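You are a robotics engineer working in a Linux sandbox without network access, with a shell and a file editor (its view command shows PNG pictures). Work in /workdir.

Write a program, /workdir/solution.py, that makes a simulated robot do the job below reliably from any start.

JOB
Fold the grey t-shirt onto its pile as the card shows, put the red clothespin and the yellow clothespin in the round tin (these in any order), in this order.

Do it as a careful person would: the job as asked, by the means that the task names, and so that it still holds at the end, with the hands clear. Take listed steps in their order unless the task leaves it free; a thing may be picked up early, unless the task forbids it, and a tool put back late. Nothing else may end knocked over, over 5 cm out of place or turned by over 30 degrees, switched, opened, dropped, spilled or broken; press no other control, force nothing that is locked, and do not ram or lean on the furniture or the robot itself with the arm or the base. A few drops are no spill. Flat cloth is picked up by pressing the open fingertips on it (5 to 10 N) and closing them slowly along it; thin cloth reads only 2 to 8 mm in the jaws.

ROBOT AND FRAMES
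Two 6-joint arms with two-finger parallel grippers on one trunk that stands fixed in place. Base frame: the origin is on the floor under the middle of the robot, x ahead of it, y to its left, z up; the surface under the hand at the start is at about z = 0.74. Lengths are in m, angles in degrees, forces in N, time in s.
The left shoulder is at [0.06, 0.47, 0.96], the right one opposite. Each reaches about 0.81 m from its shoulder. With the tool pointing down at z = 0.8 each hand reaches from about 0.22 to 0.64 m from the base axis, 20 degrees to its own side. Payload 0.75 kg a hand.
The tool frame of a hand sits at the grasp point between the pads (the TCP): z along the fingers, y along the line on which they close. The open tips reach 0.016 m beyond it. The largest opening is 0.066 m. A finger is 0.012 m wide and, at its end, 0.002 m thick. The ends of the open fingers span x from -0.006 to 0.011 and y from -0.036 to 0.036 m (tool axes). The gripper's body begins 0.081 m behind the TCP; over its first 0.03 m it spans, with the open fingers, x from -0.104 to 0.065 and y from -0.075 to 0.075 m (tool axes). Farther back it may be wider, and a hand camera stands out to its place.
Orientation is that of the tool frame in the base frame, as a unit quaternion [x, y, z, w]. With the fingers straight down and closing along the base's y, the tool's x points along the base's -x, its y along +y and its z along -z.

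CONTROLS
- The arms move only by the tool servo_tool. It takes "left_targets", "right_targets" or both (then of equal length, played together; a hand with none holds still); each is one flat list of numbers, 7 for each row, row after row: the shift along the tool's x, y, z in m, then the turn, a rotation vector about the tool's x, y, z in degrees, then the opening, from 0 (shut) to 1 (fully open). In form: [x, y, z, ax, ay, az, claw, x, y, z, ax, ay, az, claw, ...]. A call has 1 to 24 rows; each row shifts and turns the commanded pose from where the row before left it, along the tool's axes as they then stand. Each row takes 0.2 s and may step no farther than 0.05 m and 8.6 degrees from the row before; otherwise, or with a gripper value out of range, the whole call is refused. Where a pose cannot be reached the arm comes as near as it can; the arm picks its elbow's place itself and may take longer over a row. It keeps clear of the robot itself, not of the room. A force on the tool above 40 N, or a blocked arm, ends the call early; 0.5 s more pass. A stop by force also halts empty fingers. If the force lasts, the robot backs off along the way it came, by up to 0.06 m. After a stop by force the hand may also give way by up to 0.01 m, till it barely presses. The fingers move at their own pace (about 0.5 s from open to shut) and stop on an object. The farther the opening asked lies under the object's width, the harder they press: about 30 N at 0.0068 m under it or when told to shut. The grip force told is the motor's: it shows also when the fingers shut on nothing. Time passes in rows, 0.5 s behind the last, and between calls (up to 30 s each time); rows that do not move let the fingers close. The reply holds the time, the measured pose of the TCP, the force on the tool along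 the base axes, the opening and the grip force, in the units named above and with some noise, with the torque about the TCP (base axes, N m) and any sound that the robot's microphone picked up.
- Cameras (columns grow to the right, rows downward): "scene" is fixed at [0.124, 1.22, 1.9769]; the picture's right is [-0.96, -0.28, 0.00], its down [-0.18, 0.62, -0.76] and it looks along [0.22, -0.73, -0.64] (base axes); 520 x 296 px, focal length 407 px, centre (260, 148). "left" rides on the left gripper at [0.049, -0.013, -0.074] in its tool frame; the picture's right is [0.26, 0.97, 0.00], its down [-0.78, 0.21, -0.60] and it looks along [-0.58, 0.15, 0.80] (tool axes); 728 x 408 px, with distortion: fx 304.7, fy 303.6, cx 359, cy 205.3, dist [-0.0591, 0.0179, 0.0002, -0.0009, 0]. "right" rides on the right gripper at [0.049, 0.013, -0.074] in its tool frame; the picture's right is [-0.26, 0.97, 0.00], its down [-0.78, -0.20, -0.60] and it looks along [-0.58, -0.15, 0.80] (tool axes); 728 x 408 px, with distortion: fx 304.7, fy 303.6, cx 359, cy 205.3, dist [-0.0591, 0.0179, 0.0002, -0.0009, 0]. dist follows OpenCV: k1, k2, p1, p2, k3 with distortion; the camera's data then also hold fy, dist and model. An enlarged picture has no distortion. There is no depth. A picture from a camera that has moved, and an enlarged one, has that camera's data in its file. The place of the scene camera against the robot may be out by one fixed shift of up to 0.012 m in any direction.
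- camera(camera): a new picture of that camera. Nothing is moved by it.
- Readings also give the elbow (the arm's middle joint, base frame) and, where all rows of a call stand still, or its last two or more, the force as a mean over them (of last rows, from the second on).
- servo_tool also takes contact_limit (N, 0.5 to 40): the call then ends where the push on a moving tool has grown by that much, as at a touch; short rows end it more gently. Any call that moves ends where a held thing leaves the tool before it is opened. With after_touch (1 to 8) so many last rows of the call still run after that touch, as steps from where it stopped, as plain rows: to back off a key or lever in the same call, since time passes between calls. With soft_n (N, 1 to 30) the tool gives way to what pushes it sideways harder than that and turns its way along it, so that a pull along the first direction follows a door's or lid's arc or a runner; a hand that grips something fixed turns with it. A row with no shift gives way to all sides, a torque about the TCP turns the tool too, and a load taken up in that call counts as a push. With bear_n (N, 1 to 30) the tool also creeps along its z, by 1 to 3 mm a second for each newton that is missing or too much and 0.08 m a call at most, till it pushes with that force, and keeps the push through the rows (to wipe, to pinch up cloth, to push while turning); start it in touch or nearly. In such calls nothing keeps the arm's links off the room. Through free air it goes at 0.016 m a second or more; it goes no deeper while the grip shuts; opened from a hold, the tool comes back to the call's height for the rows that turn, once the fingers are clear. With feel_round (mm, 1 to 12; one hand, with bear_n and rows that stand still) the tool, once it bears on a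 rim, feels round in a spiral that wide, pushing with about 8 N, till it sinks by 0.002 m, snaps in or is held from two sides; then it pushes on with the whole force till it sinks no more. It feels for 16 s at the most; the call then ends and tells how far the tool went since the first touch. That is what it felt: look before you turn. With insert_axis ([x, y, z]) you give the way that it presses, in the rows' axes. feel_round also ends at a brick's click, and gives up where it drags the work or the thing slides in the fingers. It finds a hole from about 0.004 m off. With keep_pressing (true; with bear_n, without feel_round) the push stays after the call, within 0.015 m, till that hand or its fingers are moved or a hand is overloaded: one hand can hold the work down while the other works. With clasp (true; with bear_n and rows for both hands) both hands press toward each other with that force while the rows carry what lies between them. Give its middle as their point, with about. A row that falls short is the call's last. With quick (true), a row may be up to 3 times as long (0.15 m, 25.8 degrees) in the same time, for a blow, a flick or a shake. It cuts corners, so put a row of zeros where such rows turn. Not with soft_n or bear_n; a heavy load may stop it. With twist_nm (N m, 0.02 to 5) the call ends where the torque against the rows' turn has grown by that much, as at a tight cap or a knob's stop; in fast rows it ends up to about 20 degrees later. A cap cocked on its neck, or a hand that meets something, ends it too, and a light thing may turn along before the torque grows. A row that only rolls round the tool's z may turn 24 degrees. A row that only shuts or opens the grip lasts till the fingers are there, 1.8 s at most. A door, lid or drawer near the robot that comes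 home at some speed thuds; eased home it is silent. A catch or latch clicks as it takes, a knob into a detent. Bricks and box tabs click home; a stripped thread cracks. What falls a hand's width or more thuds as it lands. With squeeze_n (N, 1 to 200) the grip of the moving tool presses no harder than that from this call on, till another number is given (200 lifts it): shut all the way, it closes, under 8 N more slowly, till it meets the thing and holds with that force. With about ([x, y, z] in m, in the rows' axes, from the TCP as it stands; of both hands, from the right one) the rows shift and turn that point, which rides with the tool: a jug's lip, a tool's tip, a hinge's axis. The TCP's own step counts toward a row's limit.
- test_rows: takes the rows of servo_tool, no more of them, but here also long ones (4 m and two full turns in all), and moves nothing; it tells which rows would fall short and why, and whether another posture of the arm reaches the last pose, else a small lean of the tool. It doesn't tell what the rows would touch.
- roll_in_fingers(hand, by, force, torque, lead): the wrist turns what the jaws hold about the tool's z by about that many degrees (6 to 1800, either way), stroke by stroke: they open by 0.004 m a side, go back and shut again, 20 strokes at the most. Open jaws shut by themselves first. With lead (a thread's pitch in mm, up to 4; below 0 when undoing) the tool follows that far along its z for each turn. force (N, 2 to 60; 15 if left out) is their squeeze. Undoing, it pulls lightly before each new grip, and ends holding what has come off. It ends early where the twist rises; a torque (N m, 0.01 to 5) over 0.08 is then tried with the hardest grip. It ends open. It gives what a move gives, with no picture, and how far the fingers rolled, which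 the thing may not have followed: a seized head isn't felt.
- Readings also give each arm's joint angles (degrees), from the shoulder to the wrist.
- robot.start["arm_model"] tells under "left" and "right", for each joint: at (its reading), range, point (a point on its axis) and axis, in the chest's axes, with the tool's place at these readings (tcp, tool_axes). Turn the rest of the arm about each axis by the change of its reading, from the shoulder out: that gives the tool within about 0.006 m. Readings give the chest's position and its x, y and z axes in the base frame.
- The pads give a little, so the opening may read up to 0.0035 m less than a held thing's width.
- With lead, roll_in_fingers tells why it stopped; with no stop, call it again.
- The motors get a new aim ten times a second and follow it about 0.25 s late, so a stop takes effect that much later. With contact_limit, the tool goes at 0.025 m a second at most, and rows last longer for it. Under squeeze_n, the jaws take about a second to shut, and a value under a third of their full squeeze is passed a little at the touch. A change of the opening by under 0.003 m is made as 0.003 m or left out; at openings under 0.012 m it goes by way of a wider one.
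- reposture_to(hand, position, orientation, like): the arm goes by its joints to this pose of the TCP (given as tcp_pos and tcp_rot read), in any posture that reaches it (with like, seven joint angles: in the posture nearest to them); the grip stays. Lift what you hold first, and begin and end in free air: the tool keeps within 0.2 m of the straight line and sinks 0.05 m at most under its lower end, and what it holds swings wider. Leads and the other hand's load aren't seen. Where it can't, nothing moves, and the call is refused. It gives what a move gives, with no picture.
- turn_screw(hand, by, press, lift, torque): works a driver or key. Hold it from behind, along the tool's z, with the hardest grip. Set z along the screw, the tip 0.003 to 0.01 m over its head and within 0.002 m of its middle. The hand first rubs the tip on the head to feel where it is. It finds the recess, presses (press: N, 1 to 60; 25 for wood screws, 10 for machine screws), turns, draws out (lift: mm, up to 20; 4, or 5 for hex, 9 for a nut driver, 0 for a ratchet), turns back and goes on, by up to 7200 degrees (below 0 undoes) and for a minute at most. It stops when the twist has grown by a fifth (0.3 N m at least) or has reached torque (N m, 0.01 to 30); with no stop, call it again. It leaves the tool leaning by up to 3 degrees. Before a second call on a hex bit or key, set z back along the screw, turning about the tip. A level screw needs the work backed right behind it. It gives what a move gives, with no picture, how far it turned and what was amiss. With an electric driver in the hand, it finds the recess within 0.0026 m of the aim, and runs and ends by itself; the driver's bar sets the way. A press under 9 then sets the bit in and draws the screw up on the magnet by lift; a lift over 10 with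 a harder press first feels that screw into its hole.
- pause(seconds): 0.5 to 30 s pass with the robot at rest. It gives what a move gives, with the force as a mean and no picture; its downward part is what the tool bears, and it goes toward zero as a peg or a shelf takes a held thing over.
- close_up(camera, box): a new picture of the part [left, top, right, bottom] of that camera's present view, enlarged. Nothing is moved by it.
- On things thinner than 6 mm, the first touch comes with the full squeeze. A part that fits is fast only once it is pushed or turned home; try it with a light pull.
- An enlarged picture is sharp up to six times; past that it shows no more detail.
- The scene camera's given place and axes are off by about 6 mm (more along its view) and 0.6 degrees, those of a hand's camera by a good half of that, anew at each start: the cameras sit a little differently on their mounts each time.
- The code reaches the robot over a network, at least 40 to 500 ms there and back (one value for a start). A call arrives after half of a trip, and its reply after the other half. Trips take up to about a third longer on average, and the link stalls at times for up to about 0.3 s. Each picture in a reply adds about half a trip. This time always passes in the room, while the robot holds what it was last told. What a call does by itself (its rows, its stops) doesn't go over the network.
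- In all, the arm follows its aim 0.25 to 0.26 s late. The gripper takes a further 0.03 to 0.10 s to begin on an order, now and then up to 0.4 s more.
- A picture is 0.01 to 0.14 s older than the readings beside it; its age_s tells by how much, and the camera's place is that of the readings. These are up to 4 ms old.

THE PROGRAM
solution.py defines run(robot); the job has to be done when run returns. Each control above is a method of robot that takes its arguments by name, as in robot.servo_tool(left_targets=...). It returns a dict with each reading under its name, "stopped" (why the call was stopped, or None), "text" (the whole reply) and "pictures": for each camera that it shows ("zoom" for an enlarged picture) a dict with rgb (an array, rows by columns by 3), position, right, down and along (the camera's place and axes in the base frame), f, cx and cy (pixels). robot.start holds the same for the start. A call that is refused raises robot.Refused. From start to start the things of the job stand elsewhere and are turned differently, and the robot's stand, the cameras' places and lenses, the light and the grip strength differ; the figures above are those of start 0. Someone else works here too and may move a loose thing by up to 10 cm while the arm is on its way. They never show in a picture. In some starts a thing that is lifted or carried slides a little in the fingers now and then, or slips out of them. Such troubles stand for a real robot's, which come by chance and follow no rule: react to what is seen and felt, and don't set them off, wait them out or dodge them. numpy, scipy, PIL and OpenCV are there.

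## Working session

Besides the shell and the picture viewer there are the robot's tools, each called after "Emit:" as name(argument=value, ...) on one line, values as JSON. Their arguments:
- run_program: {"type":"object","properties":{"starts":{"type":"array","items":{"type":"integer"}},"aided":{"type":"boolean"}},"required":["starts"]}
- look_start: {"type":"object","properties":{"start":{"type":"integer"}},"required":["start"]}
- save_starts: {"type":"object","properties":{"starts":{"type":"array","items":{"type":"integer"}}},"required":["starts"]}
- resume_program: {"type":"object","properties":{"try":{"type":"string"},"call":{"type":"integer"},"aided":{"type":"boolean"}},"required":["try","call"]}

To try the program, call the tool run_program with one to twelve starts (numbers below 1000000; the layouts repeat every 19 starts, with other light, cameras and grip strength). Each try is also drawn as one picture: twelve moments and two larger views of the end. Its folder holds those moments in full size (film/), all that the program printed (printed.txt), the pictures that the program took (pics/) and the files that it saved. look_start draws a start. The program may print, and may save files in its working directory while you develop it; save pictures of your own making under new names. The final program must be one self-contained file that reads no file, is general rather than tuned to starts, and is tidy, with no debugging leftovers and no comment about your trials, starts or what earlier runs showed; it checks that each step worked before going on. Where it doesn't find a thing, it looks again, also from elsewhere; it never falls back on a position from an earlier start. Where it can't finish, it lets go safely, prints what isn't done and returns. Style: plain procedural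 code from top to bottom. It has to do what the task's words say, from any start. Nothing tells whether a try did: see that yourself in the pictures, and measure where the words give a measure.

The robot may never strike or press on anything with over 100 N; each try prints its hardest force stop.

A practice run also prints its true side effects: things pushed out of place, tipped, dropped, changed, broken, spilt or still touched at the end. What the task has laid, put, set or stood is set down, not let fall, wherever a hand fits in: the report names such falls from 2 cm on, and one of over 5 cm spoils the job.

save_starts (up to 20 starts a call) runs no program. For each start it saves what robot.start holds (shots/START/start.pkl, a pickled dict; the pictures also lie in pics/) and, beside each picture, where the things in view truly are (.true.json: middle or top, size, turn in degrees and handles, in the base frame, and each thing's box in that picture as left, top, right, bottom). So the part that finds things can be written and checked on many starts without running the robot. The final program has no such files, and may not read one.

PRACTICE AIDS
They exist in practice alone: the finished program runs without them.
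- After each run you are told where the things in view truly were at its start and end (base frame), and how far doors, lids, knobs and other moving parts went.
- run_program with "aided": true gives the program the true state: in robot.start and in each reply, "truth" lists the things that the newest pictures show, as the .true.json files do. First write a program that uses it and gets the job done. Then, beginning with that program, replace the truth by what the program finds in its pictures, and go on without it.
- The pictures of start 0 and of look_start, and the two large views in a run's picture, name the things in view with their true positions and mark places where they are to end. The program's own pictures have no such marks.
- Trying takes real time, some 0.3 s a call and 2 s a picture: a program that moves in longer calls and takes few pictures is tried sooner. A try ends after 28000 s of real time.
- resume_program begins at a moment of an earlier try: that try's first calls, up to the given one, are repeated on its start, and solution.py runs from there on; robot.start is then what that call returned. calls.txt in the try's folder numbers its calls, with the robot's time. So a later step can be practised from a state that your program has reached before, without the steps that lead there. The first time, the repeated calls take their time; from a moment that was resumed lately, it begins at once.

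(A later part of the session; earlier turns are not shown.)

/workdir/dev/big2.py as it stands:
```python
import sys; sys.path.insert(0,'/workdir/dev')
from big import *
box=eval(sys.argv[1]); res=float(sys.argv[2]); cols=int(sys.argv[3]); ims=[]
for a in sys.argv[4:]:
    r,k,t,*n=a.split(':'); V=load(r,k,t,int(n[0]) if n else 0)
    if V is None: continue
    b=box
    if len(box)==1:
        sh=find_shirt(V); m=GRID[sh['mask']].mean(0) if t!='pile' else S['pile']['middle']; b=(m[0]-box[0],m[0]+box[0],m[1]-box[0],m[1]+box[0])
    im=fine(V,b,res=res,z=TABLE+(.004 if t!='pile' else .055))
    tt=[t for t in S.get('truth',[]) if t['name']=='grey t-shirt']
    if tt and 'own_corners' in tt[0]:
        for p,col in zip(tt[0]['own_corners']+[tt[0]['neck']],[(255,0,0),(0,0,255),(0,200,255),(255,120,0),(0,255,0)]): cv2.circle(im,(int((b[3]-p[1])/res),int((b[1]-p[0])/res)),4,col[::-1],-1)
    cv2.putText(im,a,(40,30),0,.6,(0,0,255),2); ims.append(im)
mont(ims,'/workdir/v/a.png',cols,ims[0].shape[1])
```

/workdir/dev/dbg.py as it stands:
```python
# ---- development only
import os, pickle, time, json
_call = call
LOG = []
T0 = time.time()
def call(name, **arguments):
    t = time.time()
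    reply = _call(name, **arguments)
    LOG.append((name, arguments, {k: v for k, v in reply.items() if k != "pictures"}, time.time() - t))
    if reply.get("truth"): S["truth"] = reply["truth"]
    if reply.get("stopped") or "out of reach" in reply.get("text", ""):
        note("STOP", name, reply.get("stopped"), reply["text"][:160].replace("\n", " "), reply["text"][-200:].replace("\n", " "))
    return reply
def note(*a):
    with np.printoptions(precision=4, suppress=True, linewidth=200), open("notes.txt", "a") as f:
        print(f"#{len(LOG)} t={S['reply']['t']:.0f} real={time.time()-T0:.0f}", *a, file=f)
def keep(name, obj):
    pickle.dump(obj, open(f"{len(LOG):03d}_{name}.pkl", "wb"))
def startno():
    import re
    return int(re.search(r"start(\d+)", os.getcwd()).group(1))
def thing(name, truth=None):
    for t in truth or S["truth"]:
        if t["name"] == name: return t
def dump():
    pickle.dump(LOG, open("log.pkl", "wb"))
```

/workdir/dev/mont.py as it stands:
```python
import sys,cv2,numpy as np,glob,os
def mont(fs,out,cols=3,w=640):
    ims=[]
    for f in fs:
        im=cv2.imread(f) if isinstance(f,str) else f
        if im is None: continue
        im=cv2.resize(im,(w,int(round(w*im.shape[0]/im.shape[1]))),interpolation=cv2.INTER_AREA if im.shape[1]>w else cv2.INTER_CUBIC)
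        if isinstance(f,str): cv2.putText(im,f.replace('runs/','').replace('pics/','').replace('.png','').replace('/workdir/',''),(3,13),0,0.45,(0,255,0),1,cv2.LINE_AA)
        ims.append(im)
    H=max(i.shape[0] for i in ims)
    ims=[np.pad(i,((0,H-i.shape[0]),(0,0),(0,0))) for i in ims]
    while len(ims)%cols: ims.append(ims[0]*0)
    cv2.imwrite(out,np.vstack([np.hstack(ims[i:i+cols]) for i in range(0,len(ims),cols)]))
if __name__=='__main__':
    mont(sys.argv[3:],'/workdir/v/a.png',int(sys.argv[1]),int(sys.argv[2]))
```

View /workdir/v/a.png

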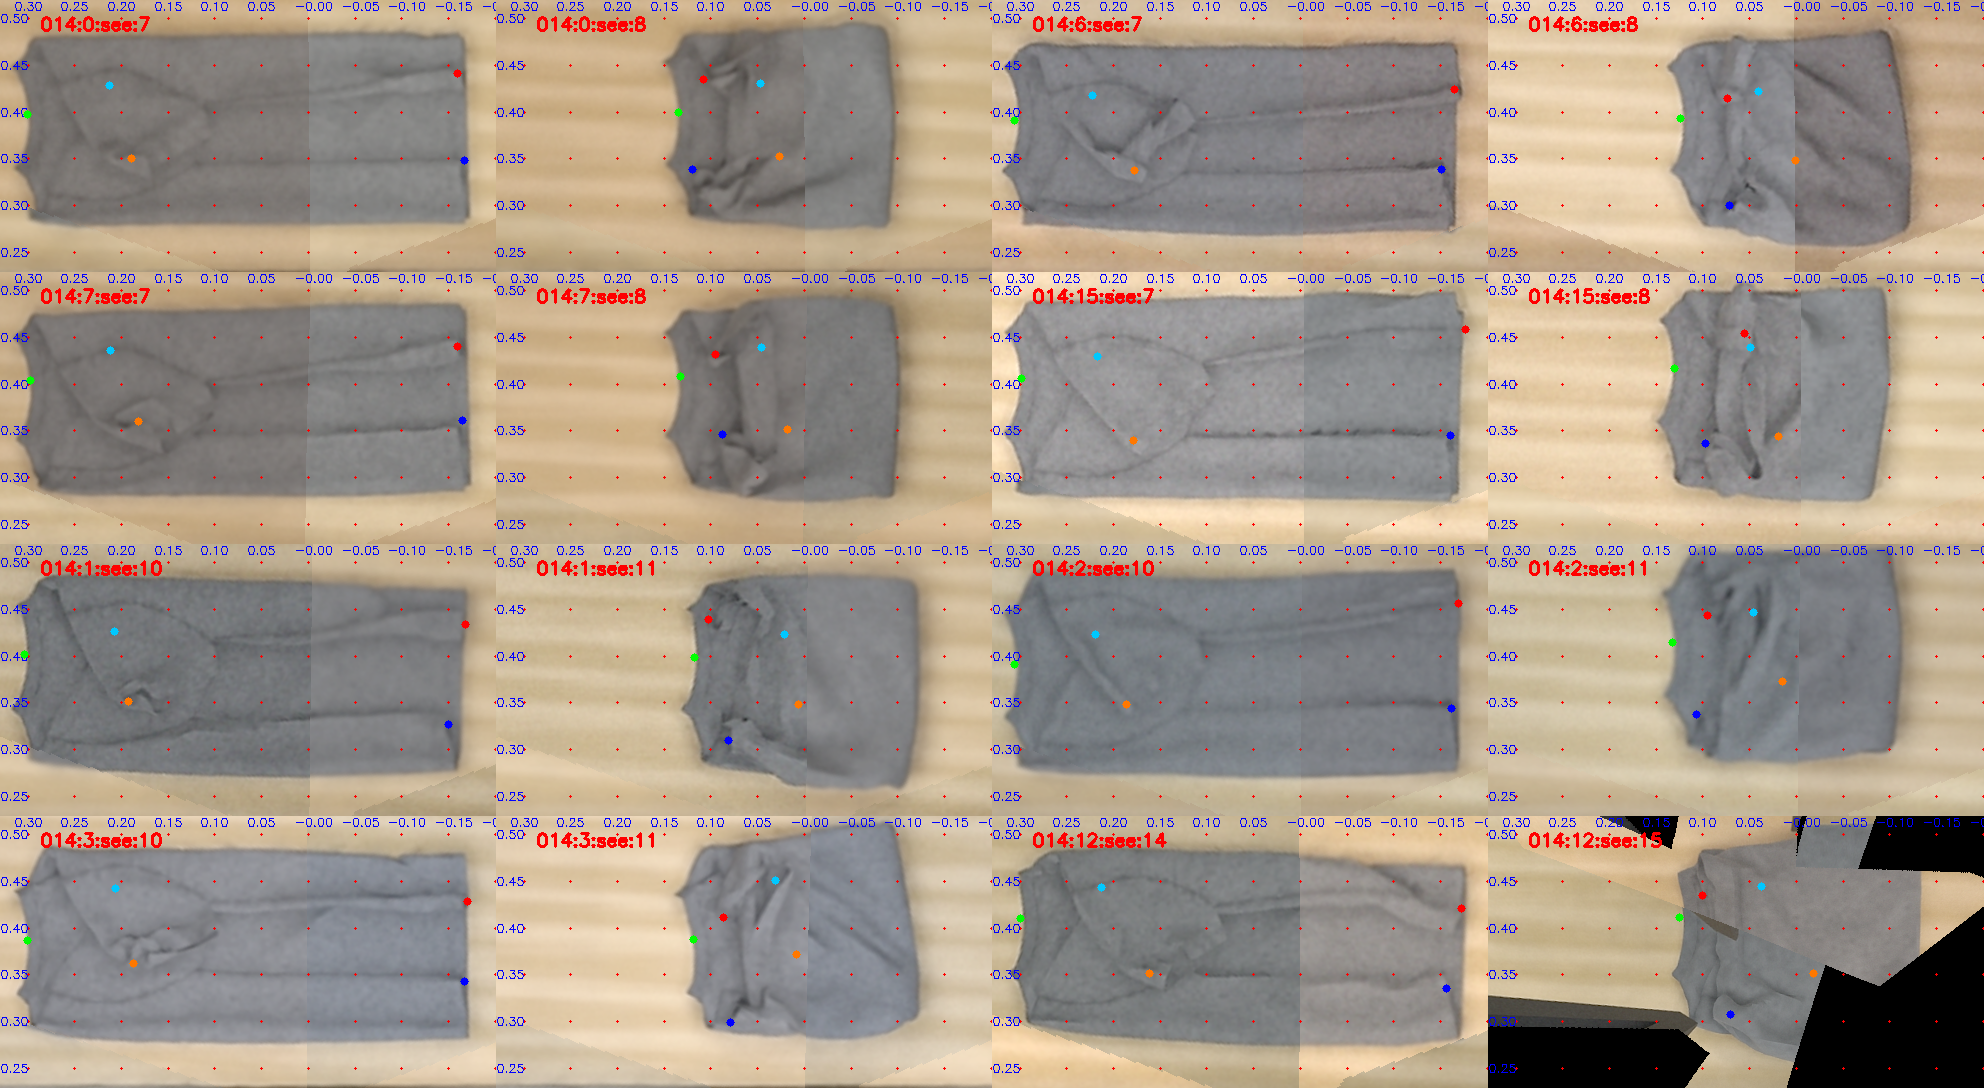

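```bash
cd /workdir; for k in 0 6 7 15 1 2 3 12 4 17; do echo -n "$k: "; grep -hE " (see|pile) \{" runs/014_start$k/notes.txt | grep -oE "^#[0-9]+|'top_z': [0-9.]+" | tr '\n' ' ' | sed "s/'top_z'://g" | tail -c 100; echo; done; grep -A4 "> fold_hem" runs/014_start17/notes.txt | cut -c1-400; python dev/big2.py "(0.2,0.72,-0.3,0.36)" 0.00135 4 014:17:see:13 014:9:see:5 014:9:see:6 014:1:see:5 014:2:see:5 014:3:see:5 014:4:see:5 014:11:see:5 014:17:see:5 014:12:see:4 014:0:see:5 014:15:see:5; cp v/a.png v/b.png; f=""; for k in 0 15 1 2 3 17; do f="$f $(ls runs/014_start$k/*_hang.jpg | sed -n '1p;3,4p')"; done; python dev/mont.py 6 330 $f
```

```text
0: 3  0.798 #80  1.049 #89  0.811 #98  0.781 #109  0.761 #118  0.77 #127  0.791 #143  0.831 #153  0.83 
6: .807 #91  1.045 #100  0.798 #110  0.774 #121  0.766 #132  0.776 #142  0.794 #158  0.831 #168  0.826 
7: 803 #114  1.047 #125  0.792 #135  0.775 #146  0.764 #155  0.772 #165  0.797 #181  0.831 #193  0.828 
15:  0.805 #82  1.052 #91  0.803 #101  0.79 #112  0.762 #122  0.767 #131  0.792 #147  0.844 #159  0.824 
1:   0.774 #120  1.054 #129  0.8 #141  0.772 #153  0.765 #163  0.771 #172  0.79 #189  0.86 #199  0.858 
2: 778 #134  1.055 #143  0.782 #155  0.772 #166  0.762 #176  0.769 #185  0.787 #202  0.847 #214  0.847 
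3: 781 #120  1.069 #129  0.791 #141  0.774 #152  0.765 #161  0.774 #171  0.792 #188  0.844 #200  0.844 
12: 1.052 #158  0.774 #169  0.77 #181  0.774 #195  0.765 #205  0.774 #214  0.793 #231  0.85 #241  0.849 
4: 769 #176  0.766 #184  1.049 #194  0.776 #199  0.783 #207  1.046 #217  0.773 #227  0.774 #240  0.765 
17: 1  0.777 #178  1.048 #187  0.78 #198  0.776 #209  0.765 #219  0.8 #223  0.8 #231  1.056 #241  0.784 
#220 t=517 real=3425 > fold_hem
#220 t=517 real=3425 > box_of
#220 t=517 real=3425 < box_of {'middle': array([0.3696, 0.0689]), 'up': array([-0.04  ,  0.9992]), 'length': np.float64(0.4877699432918924), 'width': np.float64(0.20143892769324617), 'full': np.float64(0.9447986720746442)}
#220 t=517 real=3425 pinch (0.6, 6.0, 0.0) real 0 [('left', array([ 0.2985, -0.1561]), 55, 'lean', 48, 'op', 0.0648, 0.0, 'tips', array([0.229 , 0.2123, 1.356 ])), ('right', array([ 0.4528, -0.1509]), 180, 'lean', 47, 'op', 0.0635, 0.0, 'tips', array([ 0.2313, -0.2097,  1.3539]))]
#220 t=517 real=3425 pinch (0.75, 8.0, 0.0) real 0 [('left', array([ 0.2985, -0.1561]), 55, 'lean', 48, 'op', 0.0648, 0.0, 'tips', array([0.229 , 0.2123, 1.356 ])), ('right', array([ 0.4528, -0.1509]), 180, 'lean', 47, 'op', 0.0635, 0.0, 'tips', array([ 0.2313, -0.2097,  1.3539]))]
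```

View /workdir/v/b.png

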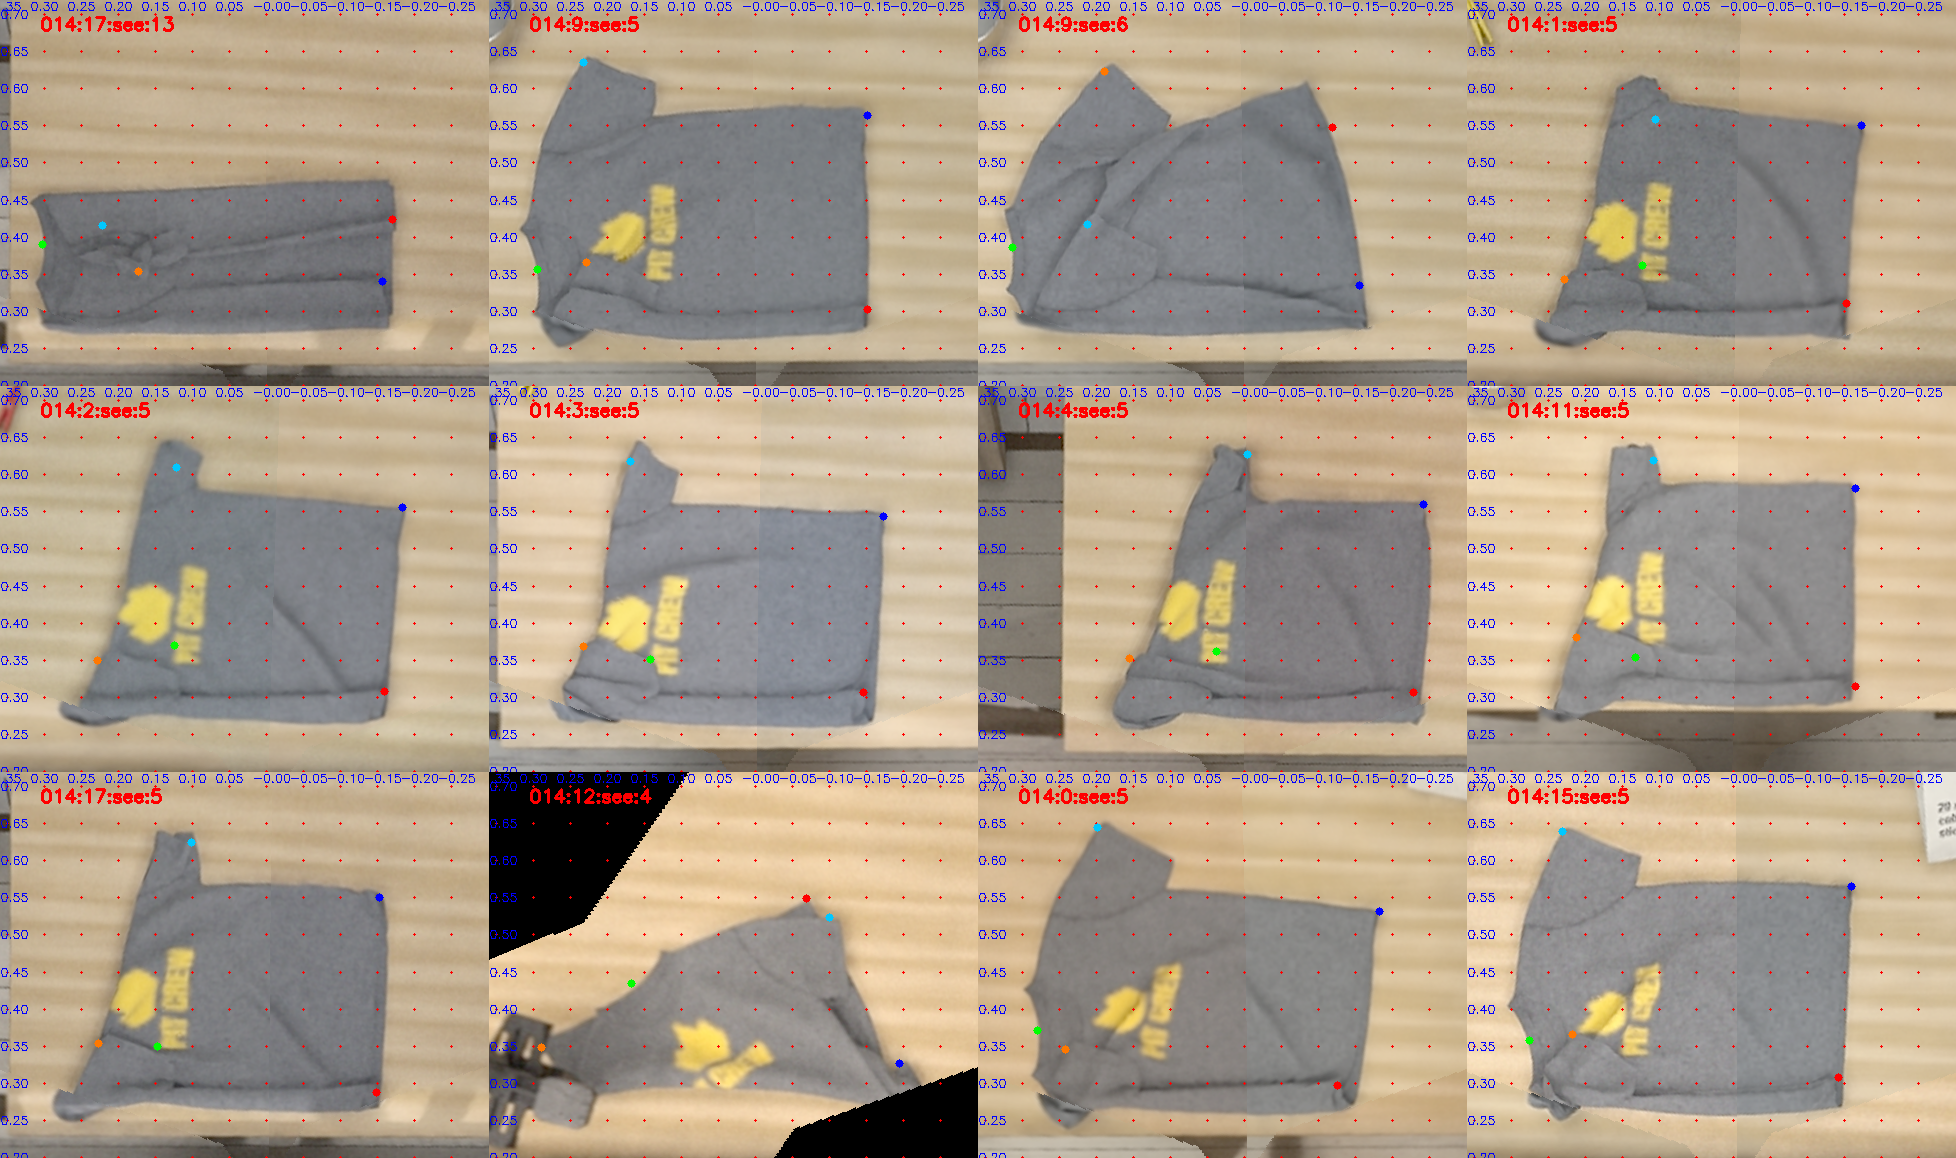

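View /workdir/v/a.png

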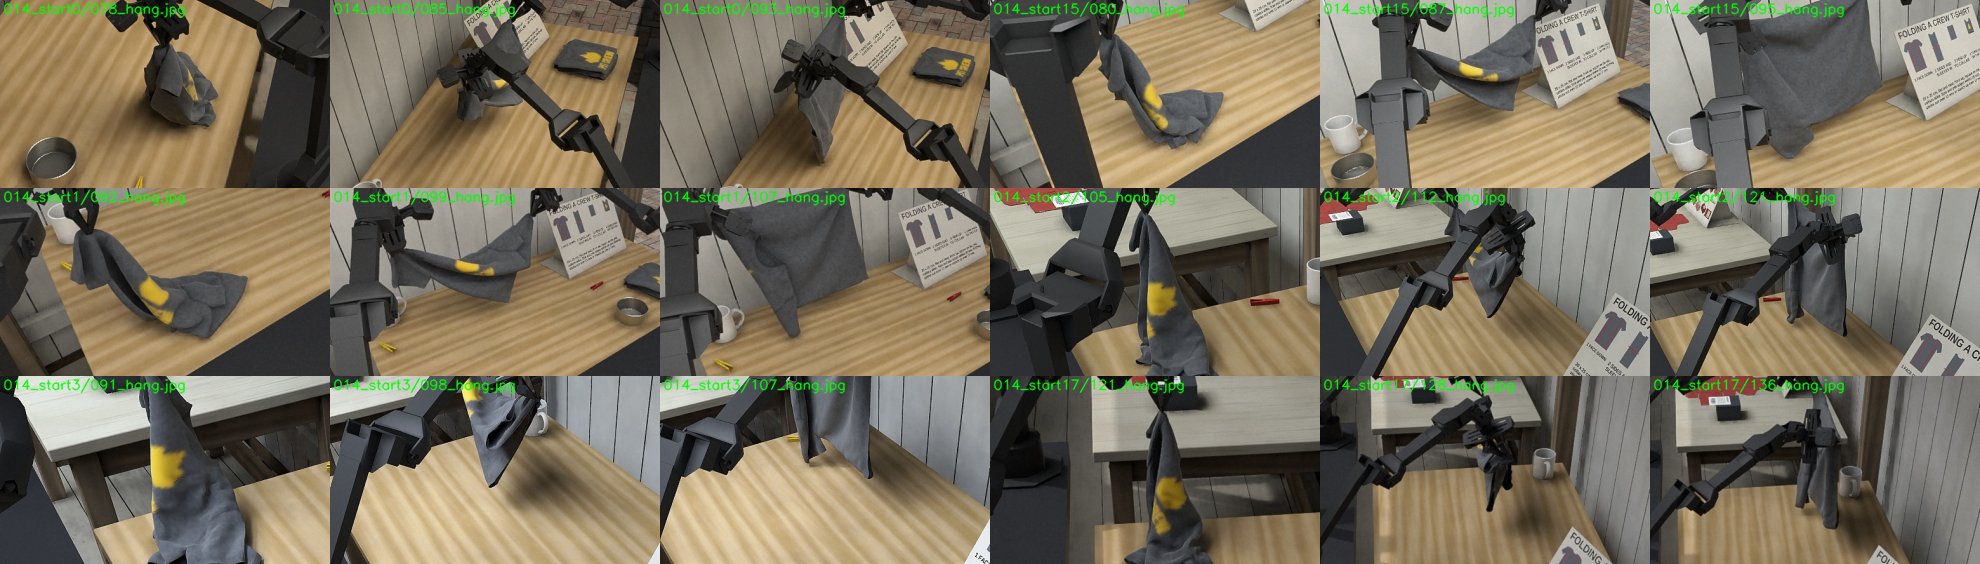

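```bash
cd /workdir; wc -l src/*.py dev/wrap.py dev/dbg.py
```

```text
  360 src/a_core.py
  308 src/b_see.py
  231 src/c_things.py
  130 src/d_cloth.py
  289 src/e_shirt.py
   23 src/f_run.py
  109 dev/wrap.py
   26 dev/dbg.py
 1476 total
```

```bash
cd /workdir; cat src/a_core.py
```

```text
import itertools
import re

import cv2
import numpy as np
from scipy.spatial import cKDTree
from scipy.spatial.transform import Rotation

HANDS = ("left", "right")
SIDE = {"left": 1, "right": -1}
SHOULDER = {"left": np.array([0.06, 0.47, 0.96]), "right": np.array([0.06, -0.47, 0.96])}
TABLE = 0.74
UP = np.array([0.0, 0.0, 1.0])

# What is known during one run: the robot, its last reply, the aims of the hands, the map.
S = {}


# ---------------------------------------------------------------- small geometry

def vec(*values):
    return np.array(values, float)


def at(xy, z):
    return vec(xy[0], xy[1], z)


def length(v):
    return float(np.linalg.norm(v))


def unit(v):
    return np.asarray(v, float) / max(length(v), 1e-9)


def heading(v):
    return float(np.degrees(np.arctan2(v[1], v[0])))


def toward(degrees):
    return vec(np.cos(np.radians(degrees)), np.sin(np.radians(degrees)))


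def across(v):
    return vec(-v[1], v[0])


def wrap(degrees, period=360):
    return (degrees + period / 2) % period - period / 2


def spin(axis, degrees):
    """Rotation about the x, y or z axis (0, 1, 2)."""
    c, s = np.cos(np.radians(degrees)), np.sin(np.radians(degrees))
    j, k = (axis + 1) % 3, (axis + 2) % 3
    R = np.eye(3)
    R[j, j], R[j, k], R[k, j], R[k, k] = c, -s, s, c
    return R


def tipped(R, degrees, azimuth):
    """R with a downward tool leaned so that its fingers point more toward the azimuth."""
    return spin(2, azimuth) @ spin(1, -degrees) @ spin(2, -azimuth) @ R


def tool(closing, lean=0.0, azimuth=0.0):
    """Tool pointing down, closing along the given heading, then leaned toward the azimuth."""
    return tipped(spin(2, closing - 90) @ np.diag([-1.0, 1.0, -1.0]), lean, azimuth)


def turn_between(R1, R2):
    return Rotation.from_matrix(R1.T @ R2).as_rotvec(degrees=True)


# ---------------------------------------------------------------- the arms

UPPER_ARM, FOREARM, HAND = vec(0.06, 0.0, 0.3), 0.3, 0.2
FLANGE = np.array([[0.0, 0.0, 1.0], [0.0, 1.0, 0.0], [-1.0, 0.0, 0.0]])
MIRROR = vec(-1, 1, 1, -1, 1, -1)
LOWEST_JOINTS = vec(-150, -85, 22, -110, 8, -170)
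HIGHEST_JOINTS = vec(150, 68.5, 165, 110, 123, 170)


def chain(hand, q):
    """Elbow, wrist, TCP and tool axes for waist, shoulder, elbow, roll, pitch and roll angles."""
    R = spin(2, q[0])
    elbow = SHOULDER[hand] + R @ spin(1, q[1]) @ UPPER_ARM
    R = R @ spin(1, q[1] + q[2] - 90)
    wrist = elbow + FOREARM * R[:, 0]
    R = R @ spin(0, q[3]) @ spin(1, q[4])
    return elbow, wrist, wrist + HAND * R[:, 0], R @ spin(0, q[5]) @ FLANGE


def pose_of(hand, q):
    return chain(hand, q)[2:]


def joints_for(hand, p, R):
    """Joint angles of the elbow-up posture for a pose, or None beyond the arm's length."""
    w = p - HAND * R[:, 2] - SHOULDER[hand]
    d, a, b = length(w), length(UPPER_ARM), FOREARM
    if not 0.02 < d < a + b - 1e-4:
        return None
    crank = np.arctan2(UPPER_ARM[0], UPPER_ARM[2])
    shoulder = np.arctan2(length(w[:2]), w[2]) - np.arccos((a * a + d * d - b * b) / (2 * a * d)) - crank
    elbow = np.pi - np.arccos((a * a + b * b - d * d) / (2 * a * b)) + crank
    M = (spin(2, heading(w)) @ spin(1, np.degrees(shoulder + elbow) - 90)).T @ R @ FLANGE.T
    return np.degrees([np.arctan2(w[1], w[0]), shoulder, elbow, np.arctan2(M[1, 0], -M[2, 0]),
                       np.arccos(np.clip(M[0, 0], -1, 1)), np.arctan2(M[0, 1], M[0, 2])])


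def read_joints(hand, reply):
    q = np.delete(reply[hand + "_joint angles"], 2)
    return q * MIRROR if hand == "left" else q


def reaches(hand, p, R):
    q = joints_for(hand, p, R)
    if q is None:
        return False
    q = q - S["errors"][hand][:6]
    return bool(np.all(q >= LOWEST_JOINTS) and np.all(q <= HIGHEST_JOINTS))


def clears_stand(p, R):
    """Whether the gripper's body stays off the robot's own stand."""
    x, _, z = p - 0.11 * R[:, 2]
    return p[0] > 0.21 and x > 0.255 - 0.65 * (z - 0.87)


def other(hand):
    return HANDS[hand == "left"]


def bearing(hand, p):
    return heading(np.asarray(p[:2]) - SHOULDER[hand][:2])


def within_reach(hand, p, R):
    """The pose itself, or else with the least outward lean, or else drawn in toward the shoulder."""
    inward = unit(SHOULDER[hand] + 0.1 * UP - p)
    for short in np.arange(0, 0.3, 0.004):
        for lean in range(0, 100, 1 if short == 0 else 3):
            pose = p + short * inward, tipped(R, lean, bearing(hand, p))
            if pose[0][2] + (0.07 if pose[1][2, 2] > -0.62 else 1) < TABLE + 0.14:
                break
            if reaches(hand, *pose):
                return pose
    return None


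def where(hand):
    """The true pose of the TCP: the readings, corrected by the calibration."""
    reply = S["reply"]
    read = np.array(reply[hand + "_tcp_pos"]), Rotation.from_quat(reply[hand + "_tcp_rot"]).as_matrix()
    q = read_joints(hand, reply)
    (p0, R0), (p1, R1) = pose_of(hand, q), pose_of(hand, q + S["errors"][hand][:6])
    return read[0] + p1 - p0, R1 @ R0.T @ read[1]


def fingertips(p, R):
    return p + R @ vec(0.0025, 0, 0.016)


def tcp_for(tips, R):
    return tips - R @ vec(0.0025, 0, 0.016)


def call(name, **arguments):
    reply = getattr(S["robot"], name)(**arguments)
    if "left_tcp_pos" in reply:
        S["reply"] = reply
    return reply


def take_stock(hand):
    """Go on from where the hand is measured to be."""
    reply = S["reply"]
    S["sent"][hand] = np.array(reply[hand + "_tcp_pos"]), Rotation.from_quat(reply[hand + "_tcp_rot"]).as_matrix()
    S["aim"][hand] = (*where(hand), S["aim"][hand][2])


def turning(hand, start, end, count):
    """The tool's axes between two poses: a small turn is made directly, a large one as the joints go."""
    q0, q1 = joints_for(hand, *start[:2]), joints_for(hand, *end[:2])
    turn, shares = turn_between(start[1], end[1]), np.linspace(0, 1, count + 1)
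    if q0 is None or q1 is None or (length(turn) < 45 and np.abs(q1 - q0).max() < 150):
        return start[1] @ Rotation.from_rotvec(np.outer(shares, turn), degrees=True).as_matrix()
    return [pose_of(hand, q0 + f * (q1 - q0))[1] for f in shares]


def plan_leg(hand, start, end, count):
    """Poses along a straight line."""
    poses = []
    for f, R in zip(np.arange(1, count + 1) / count, turning(hand, start, end, count)[1:]):
        pose = within_reach(hand, start[0] + f * (end[0] - start[0]), R) or (poses[-1] if poses else start)[:2]
        poses.append((*pose, start[2] + f * (end[2] - start[2])))
    return poses


def as_sent(hand, pose):
    q = joints_for(hand, *pose[:2])
    return pose[:2] if q is None else pose_of(hand, q - S["errors"][hand][:6])


def move(*way, tries=3):
    """Move through waypoints {hand: (position, axes, opening)}; None keeps a value.

    A waypoint may also give "rows" (at least so many) or "step" (m per row at most).
    Returns False if the robot ended the move early. High over the table, where the joints' friction
    alone can pass for a push, the move is taken up again after a stop.
    """
    hands = [h for h in HANDS if any(h in w for w in way)]
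    if not hands:
        return True
    aim, sent = dict(S["aim"]), dict(S["sent"])
    rows = []
    for n, w in enumerate(way):
        ends, count = {}, w.get("rows", 1)
        for h in hands:
            p, R, grip = [old if new is None else new for old, new in zip(aim[h], w.get(h, (None,) * 3))]
            ends[h] = (*(within_reach(h, p, R) or aim[h][:2]), grip)
            axes = turning(h, aim[h], ends[h], 6)
            count = max(count, length(ends[h][0] - aim[h][0]) / w.get("step", 0.046),
                        6 * max(length(turn_between(a, b)) for a, b in zip(axes, axes[1:])) / 8.2)
        for poses in zip(*[plan_leg(h, aim[h], ends[h], int(np.ceil(count - 1e-6))) for h in hands]):
            goal = {h: as_sent(h, pose) for h, pose in zip(hands, poses)}
            shift = {h: goal[h][0] - sent[h][0] for h in hands}
            turn = {h: turn_between(sent[h][1], goal[h][1]) for h in hands}
            parts = int(max(max(length(shift[h]) / 0.0495, length(turn[h]) / 8.55) for h in hands)) + 1
            for _ in range(parts):
                row = {"waypoint": n}
                for h, pose in zip(hands, poses):
                    p, R = sent[h]
                    sent[h] = p + shift[h] / parts, R @ Rotation.from_rotvec(turn[h] / parts, degrees=True).as_matrix()
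                    row[h] = [*(R.T @ shift[h] / parts), *(turn[h] / parts), np.clip(pose[2], 0, 1)], sent[h], pose
                rows.append(row)
        aim.update(ends)
    for batch in np.array_split(rows, -(-len(rows) // 24)):
        targets = {h + "_targets": [float(v) for row in batch for v in row[h][0]] for h in hands}
        reply = call("servo_tool", **targets)
        for h in hands:
            _, S["sent"][h], S["aim"][h] = batch[-1][h]
        if reply["stopped"] or "out of reach" in reply["text"]:
            for h in hands:
                take_stock(h)
            pushed = re.match(r"stopped in row (\d+).*force", reply["stopped"] or "")
            if pushed and tries > 1 and all(S["aim"][h][0][2] > TABLE + 0.2 for h in hands):
                return move(*way[batch[min(int(pushed[1]), len(batch)) - 1]["waypoint"]:], tries=tries - 1)
            return False
    return True


def lag(hand):
    """How far the hand has come to rest short of its aim."""
    return S["aim"][hand][0] - where(hand)[0]


def posture(hand, q, grip=1.0):
    """Waypoint for joint angles that are given for the left arm."""
    return (*pose_of(hand, vec(*q) * (1 if hand == "left" else MIRROR)), grip)


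# ---------------------------------------------------------------- cameras

# The open fingers in a picture of the left hand's camera; the right one sees them mirrored.
FINGERS = ([(0, 85), (290, 80), (292, 140), (157, 408), (0, 408)],
           [(425, 175), (450, 130), (660, 226), (728, 236), (728, 408), (460, 408)])
# Likely size of each error: six joint offsets (degrees), the camera's turn (degrees) and shift (m).
ERROR_SIZE = vec(1.5, 1.0, 1.0, 3, 3, 3, 0.3, 0.3, 0.3, 0.0025, 0.0025, 0.0025)


def photograph(hand):
    picture = call("camera", camera=hand)["pictures"][hand]
    clear = np.zeros(picture["rgb"].shape[:2], np.uint8)
    clear[3:-3, 3:-3] = 1
    cv2.fillPoly(clear, [np.array(finger) for finger in FINGERS], 0)
    return {"hand": hand, "picture": picture, "joints": read_joints(hand, S["reply"]),
            "clear": clear if hand == "left" else clear[:, ::-1].copy(), "other": where(other(hand))}


def camera_pose(view, errors):
    """True place and axes (as columns: right, down, along) of the camera that took a view."""
    picture, hand, q = view["picture"], view["hand"], view["joints"]
    (p0, R0), (p1, R1) = pose_of(hand, q), pose_of(hand, q + errors[:6])
    axes = R1 @ R0.T @ np.array([picture["right"], picture["down"], picture["along"]]).T
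    axes = axes @ spin(0, errors[6]) @ spin(1, errors[7]) @ spin(2, errors[8])
    return p1 + R1 @ R0.T @ (np.array(picture["position"]) - p0) + axes @ errors[9:12], axes


def pixels_of(view, points):
    """Where points of the base frame show in a view, and the camera's place."""
    picture = view["picture"]
    place, axes = camera_pose(view, S["errors"][view["hand"]])
    d = (points - place) @ axes
    x, y = np.moveaxis(d[..., :2] / np.maximum(d[..., 2:], 1e-3), -1, 0)
    r2 = np.minimum(x * x + y * y, 3.0)
    k1, k2, p1, p2, k3 = picture["dist"]
    gain = 1 + r2 * (k1 + r2 * (k2 + r2 * k3))
    u = picture["cx"] + picture["f"] * (x * gain + 2 * p1 * x * y + p2 * (r2 + 2 * x * x))
    v = picture["cy"] + picture["fy"] * (y * gain + 2 * p2 * x * y + p1 * (r2 + 2 * y * y))
    return np.where((r2 < 3.0)[..., None], np.stack([u, v], -1) - 0.5, -1e4).astype(np.float32), place


def features(view):
    """Rays (in the camera's axes) and descriptors of the distinctive spots of a view."""
    picture = view["picture"]
    grey = cv2.cvtColor(picture["rgb"], cv2.COLOR_RGB2GRAY)
    spots, marks = cv2.SIFT_create(1200, contrastThreshold=0.015).detectAndCompute(grey, view["clear"])
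    if len(spots) < 3:
        return np.zeros((3, 3)), np.zeros((3, 128), np.float32)
    K = np.array([[picture["f"], 0, picture["cx"]], [0, picture["fy"], picture["cy"]], [0, 0, 1]])
    flat = cv2.undistortPoints(np.array([[s.pt] for s in spots]) + 0.25, K, vec(*picture["dist"]))[:, 0]
    rays = np.c_[flat, np.ones(len(flat))]
    return rays / np.linalg.norm(rays, axis=1)[:, None], np.sqrt(marks / marks.sum(1, keepdims=True))


def calibrate(views):
    """Find the joint and camera errors for which the rays to the same spots meet. Returns how many do."""
    found = [features(view) for view in views]
    pairs = []
    for i, j in itertools.combinations(range(len(views)), 2):
        alike = found[i][1] @ found[j][1].T
        best = alike.argmax(1)
        second, first = np.sqrt(np.maximum(2 - 2 * np.sort(alike, 1)[:, -2:], 0)).T
        for n in np.flatnonzero((first < 0.75 * second) & (alike.argmax(0)[best] == np.arange(len(best)))):
            pairs.append([i, j, *found[i][0][n], *found[j][0][best[n]]])
    if len(pairs) < 50:
        return 0
    pairs = np.array(pairs)
    i, j = pairs[:, :2].astype(int).T

    def misses(x):
        errors = dict(zip(HANDS, x.reshape(2, -1) * ERROR_SIZE))
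        places, axes = map(np.array, zip(*[camera_pose(view, errors[view["hand"]]) for view in views]))
        a, b = np.einsum("nij,nj->ni", axes[i], pairs[:, 2:5]), np.einsum("nij,nj->ni", axes[j], pairs[:, 5:8])
        base = places[j] - places[i]
        spread = (np.cross(a, base) ** 2).sum(1) + (np.cross(b, base) ** 2).sum(1)
        return views[0]["picture"]["f"] * (np.cross(a, b) * base).sum(1) / np.sqrt(spread + 1e-12)

    x = np.zeros(2 * len(ERROR_SIZE))
    for scale in (25, 20, 15, 12, 8, 6, 4, 3, 2, 1.5, 1, 1, 0.8, 0.8, 0.8):
        miss = misses(x)
        slope = np.array([misses(x + 1e-4 * e) - miss for e in np.eye(len(x))]).T / 1e-4
        weight = 1 / (scale * (1 + (miss / scale) ** 2)) ** 2
        x -= np.linalg.solve(slope.T @ (slope * weight[:, None]) + np.eye(len(x)), slope.T @ (weight * miss) + x)
    S["errors"] = dict(zip(HANDS, x.reshape(2, -1) * ERROR_SIZE))
    for hand in HANDS:
        q = joints_for(hand, *S["sent"][hand])
        S["aim"][hand] = (*pose_of(hand, q + S["errors"][hand][:6]), S["aim"][hand][2])
    return int(np.sum(np.abs(misses(x)) < 1.5))


def begin(robot):
    S.clear()
    S.update(robot=robot, reply=robot.start, sent={}, closing={}, axes={}, aim={h: (None, None, 1.0) for h in HANDS},
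             errors={h: np.zeros(len(ERROR_SIZE)) for h in HANDS})
    for hand in HANDS:
        take_stock(hand)
```

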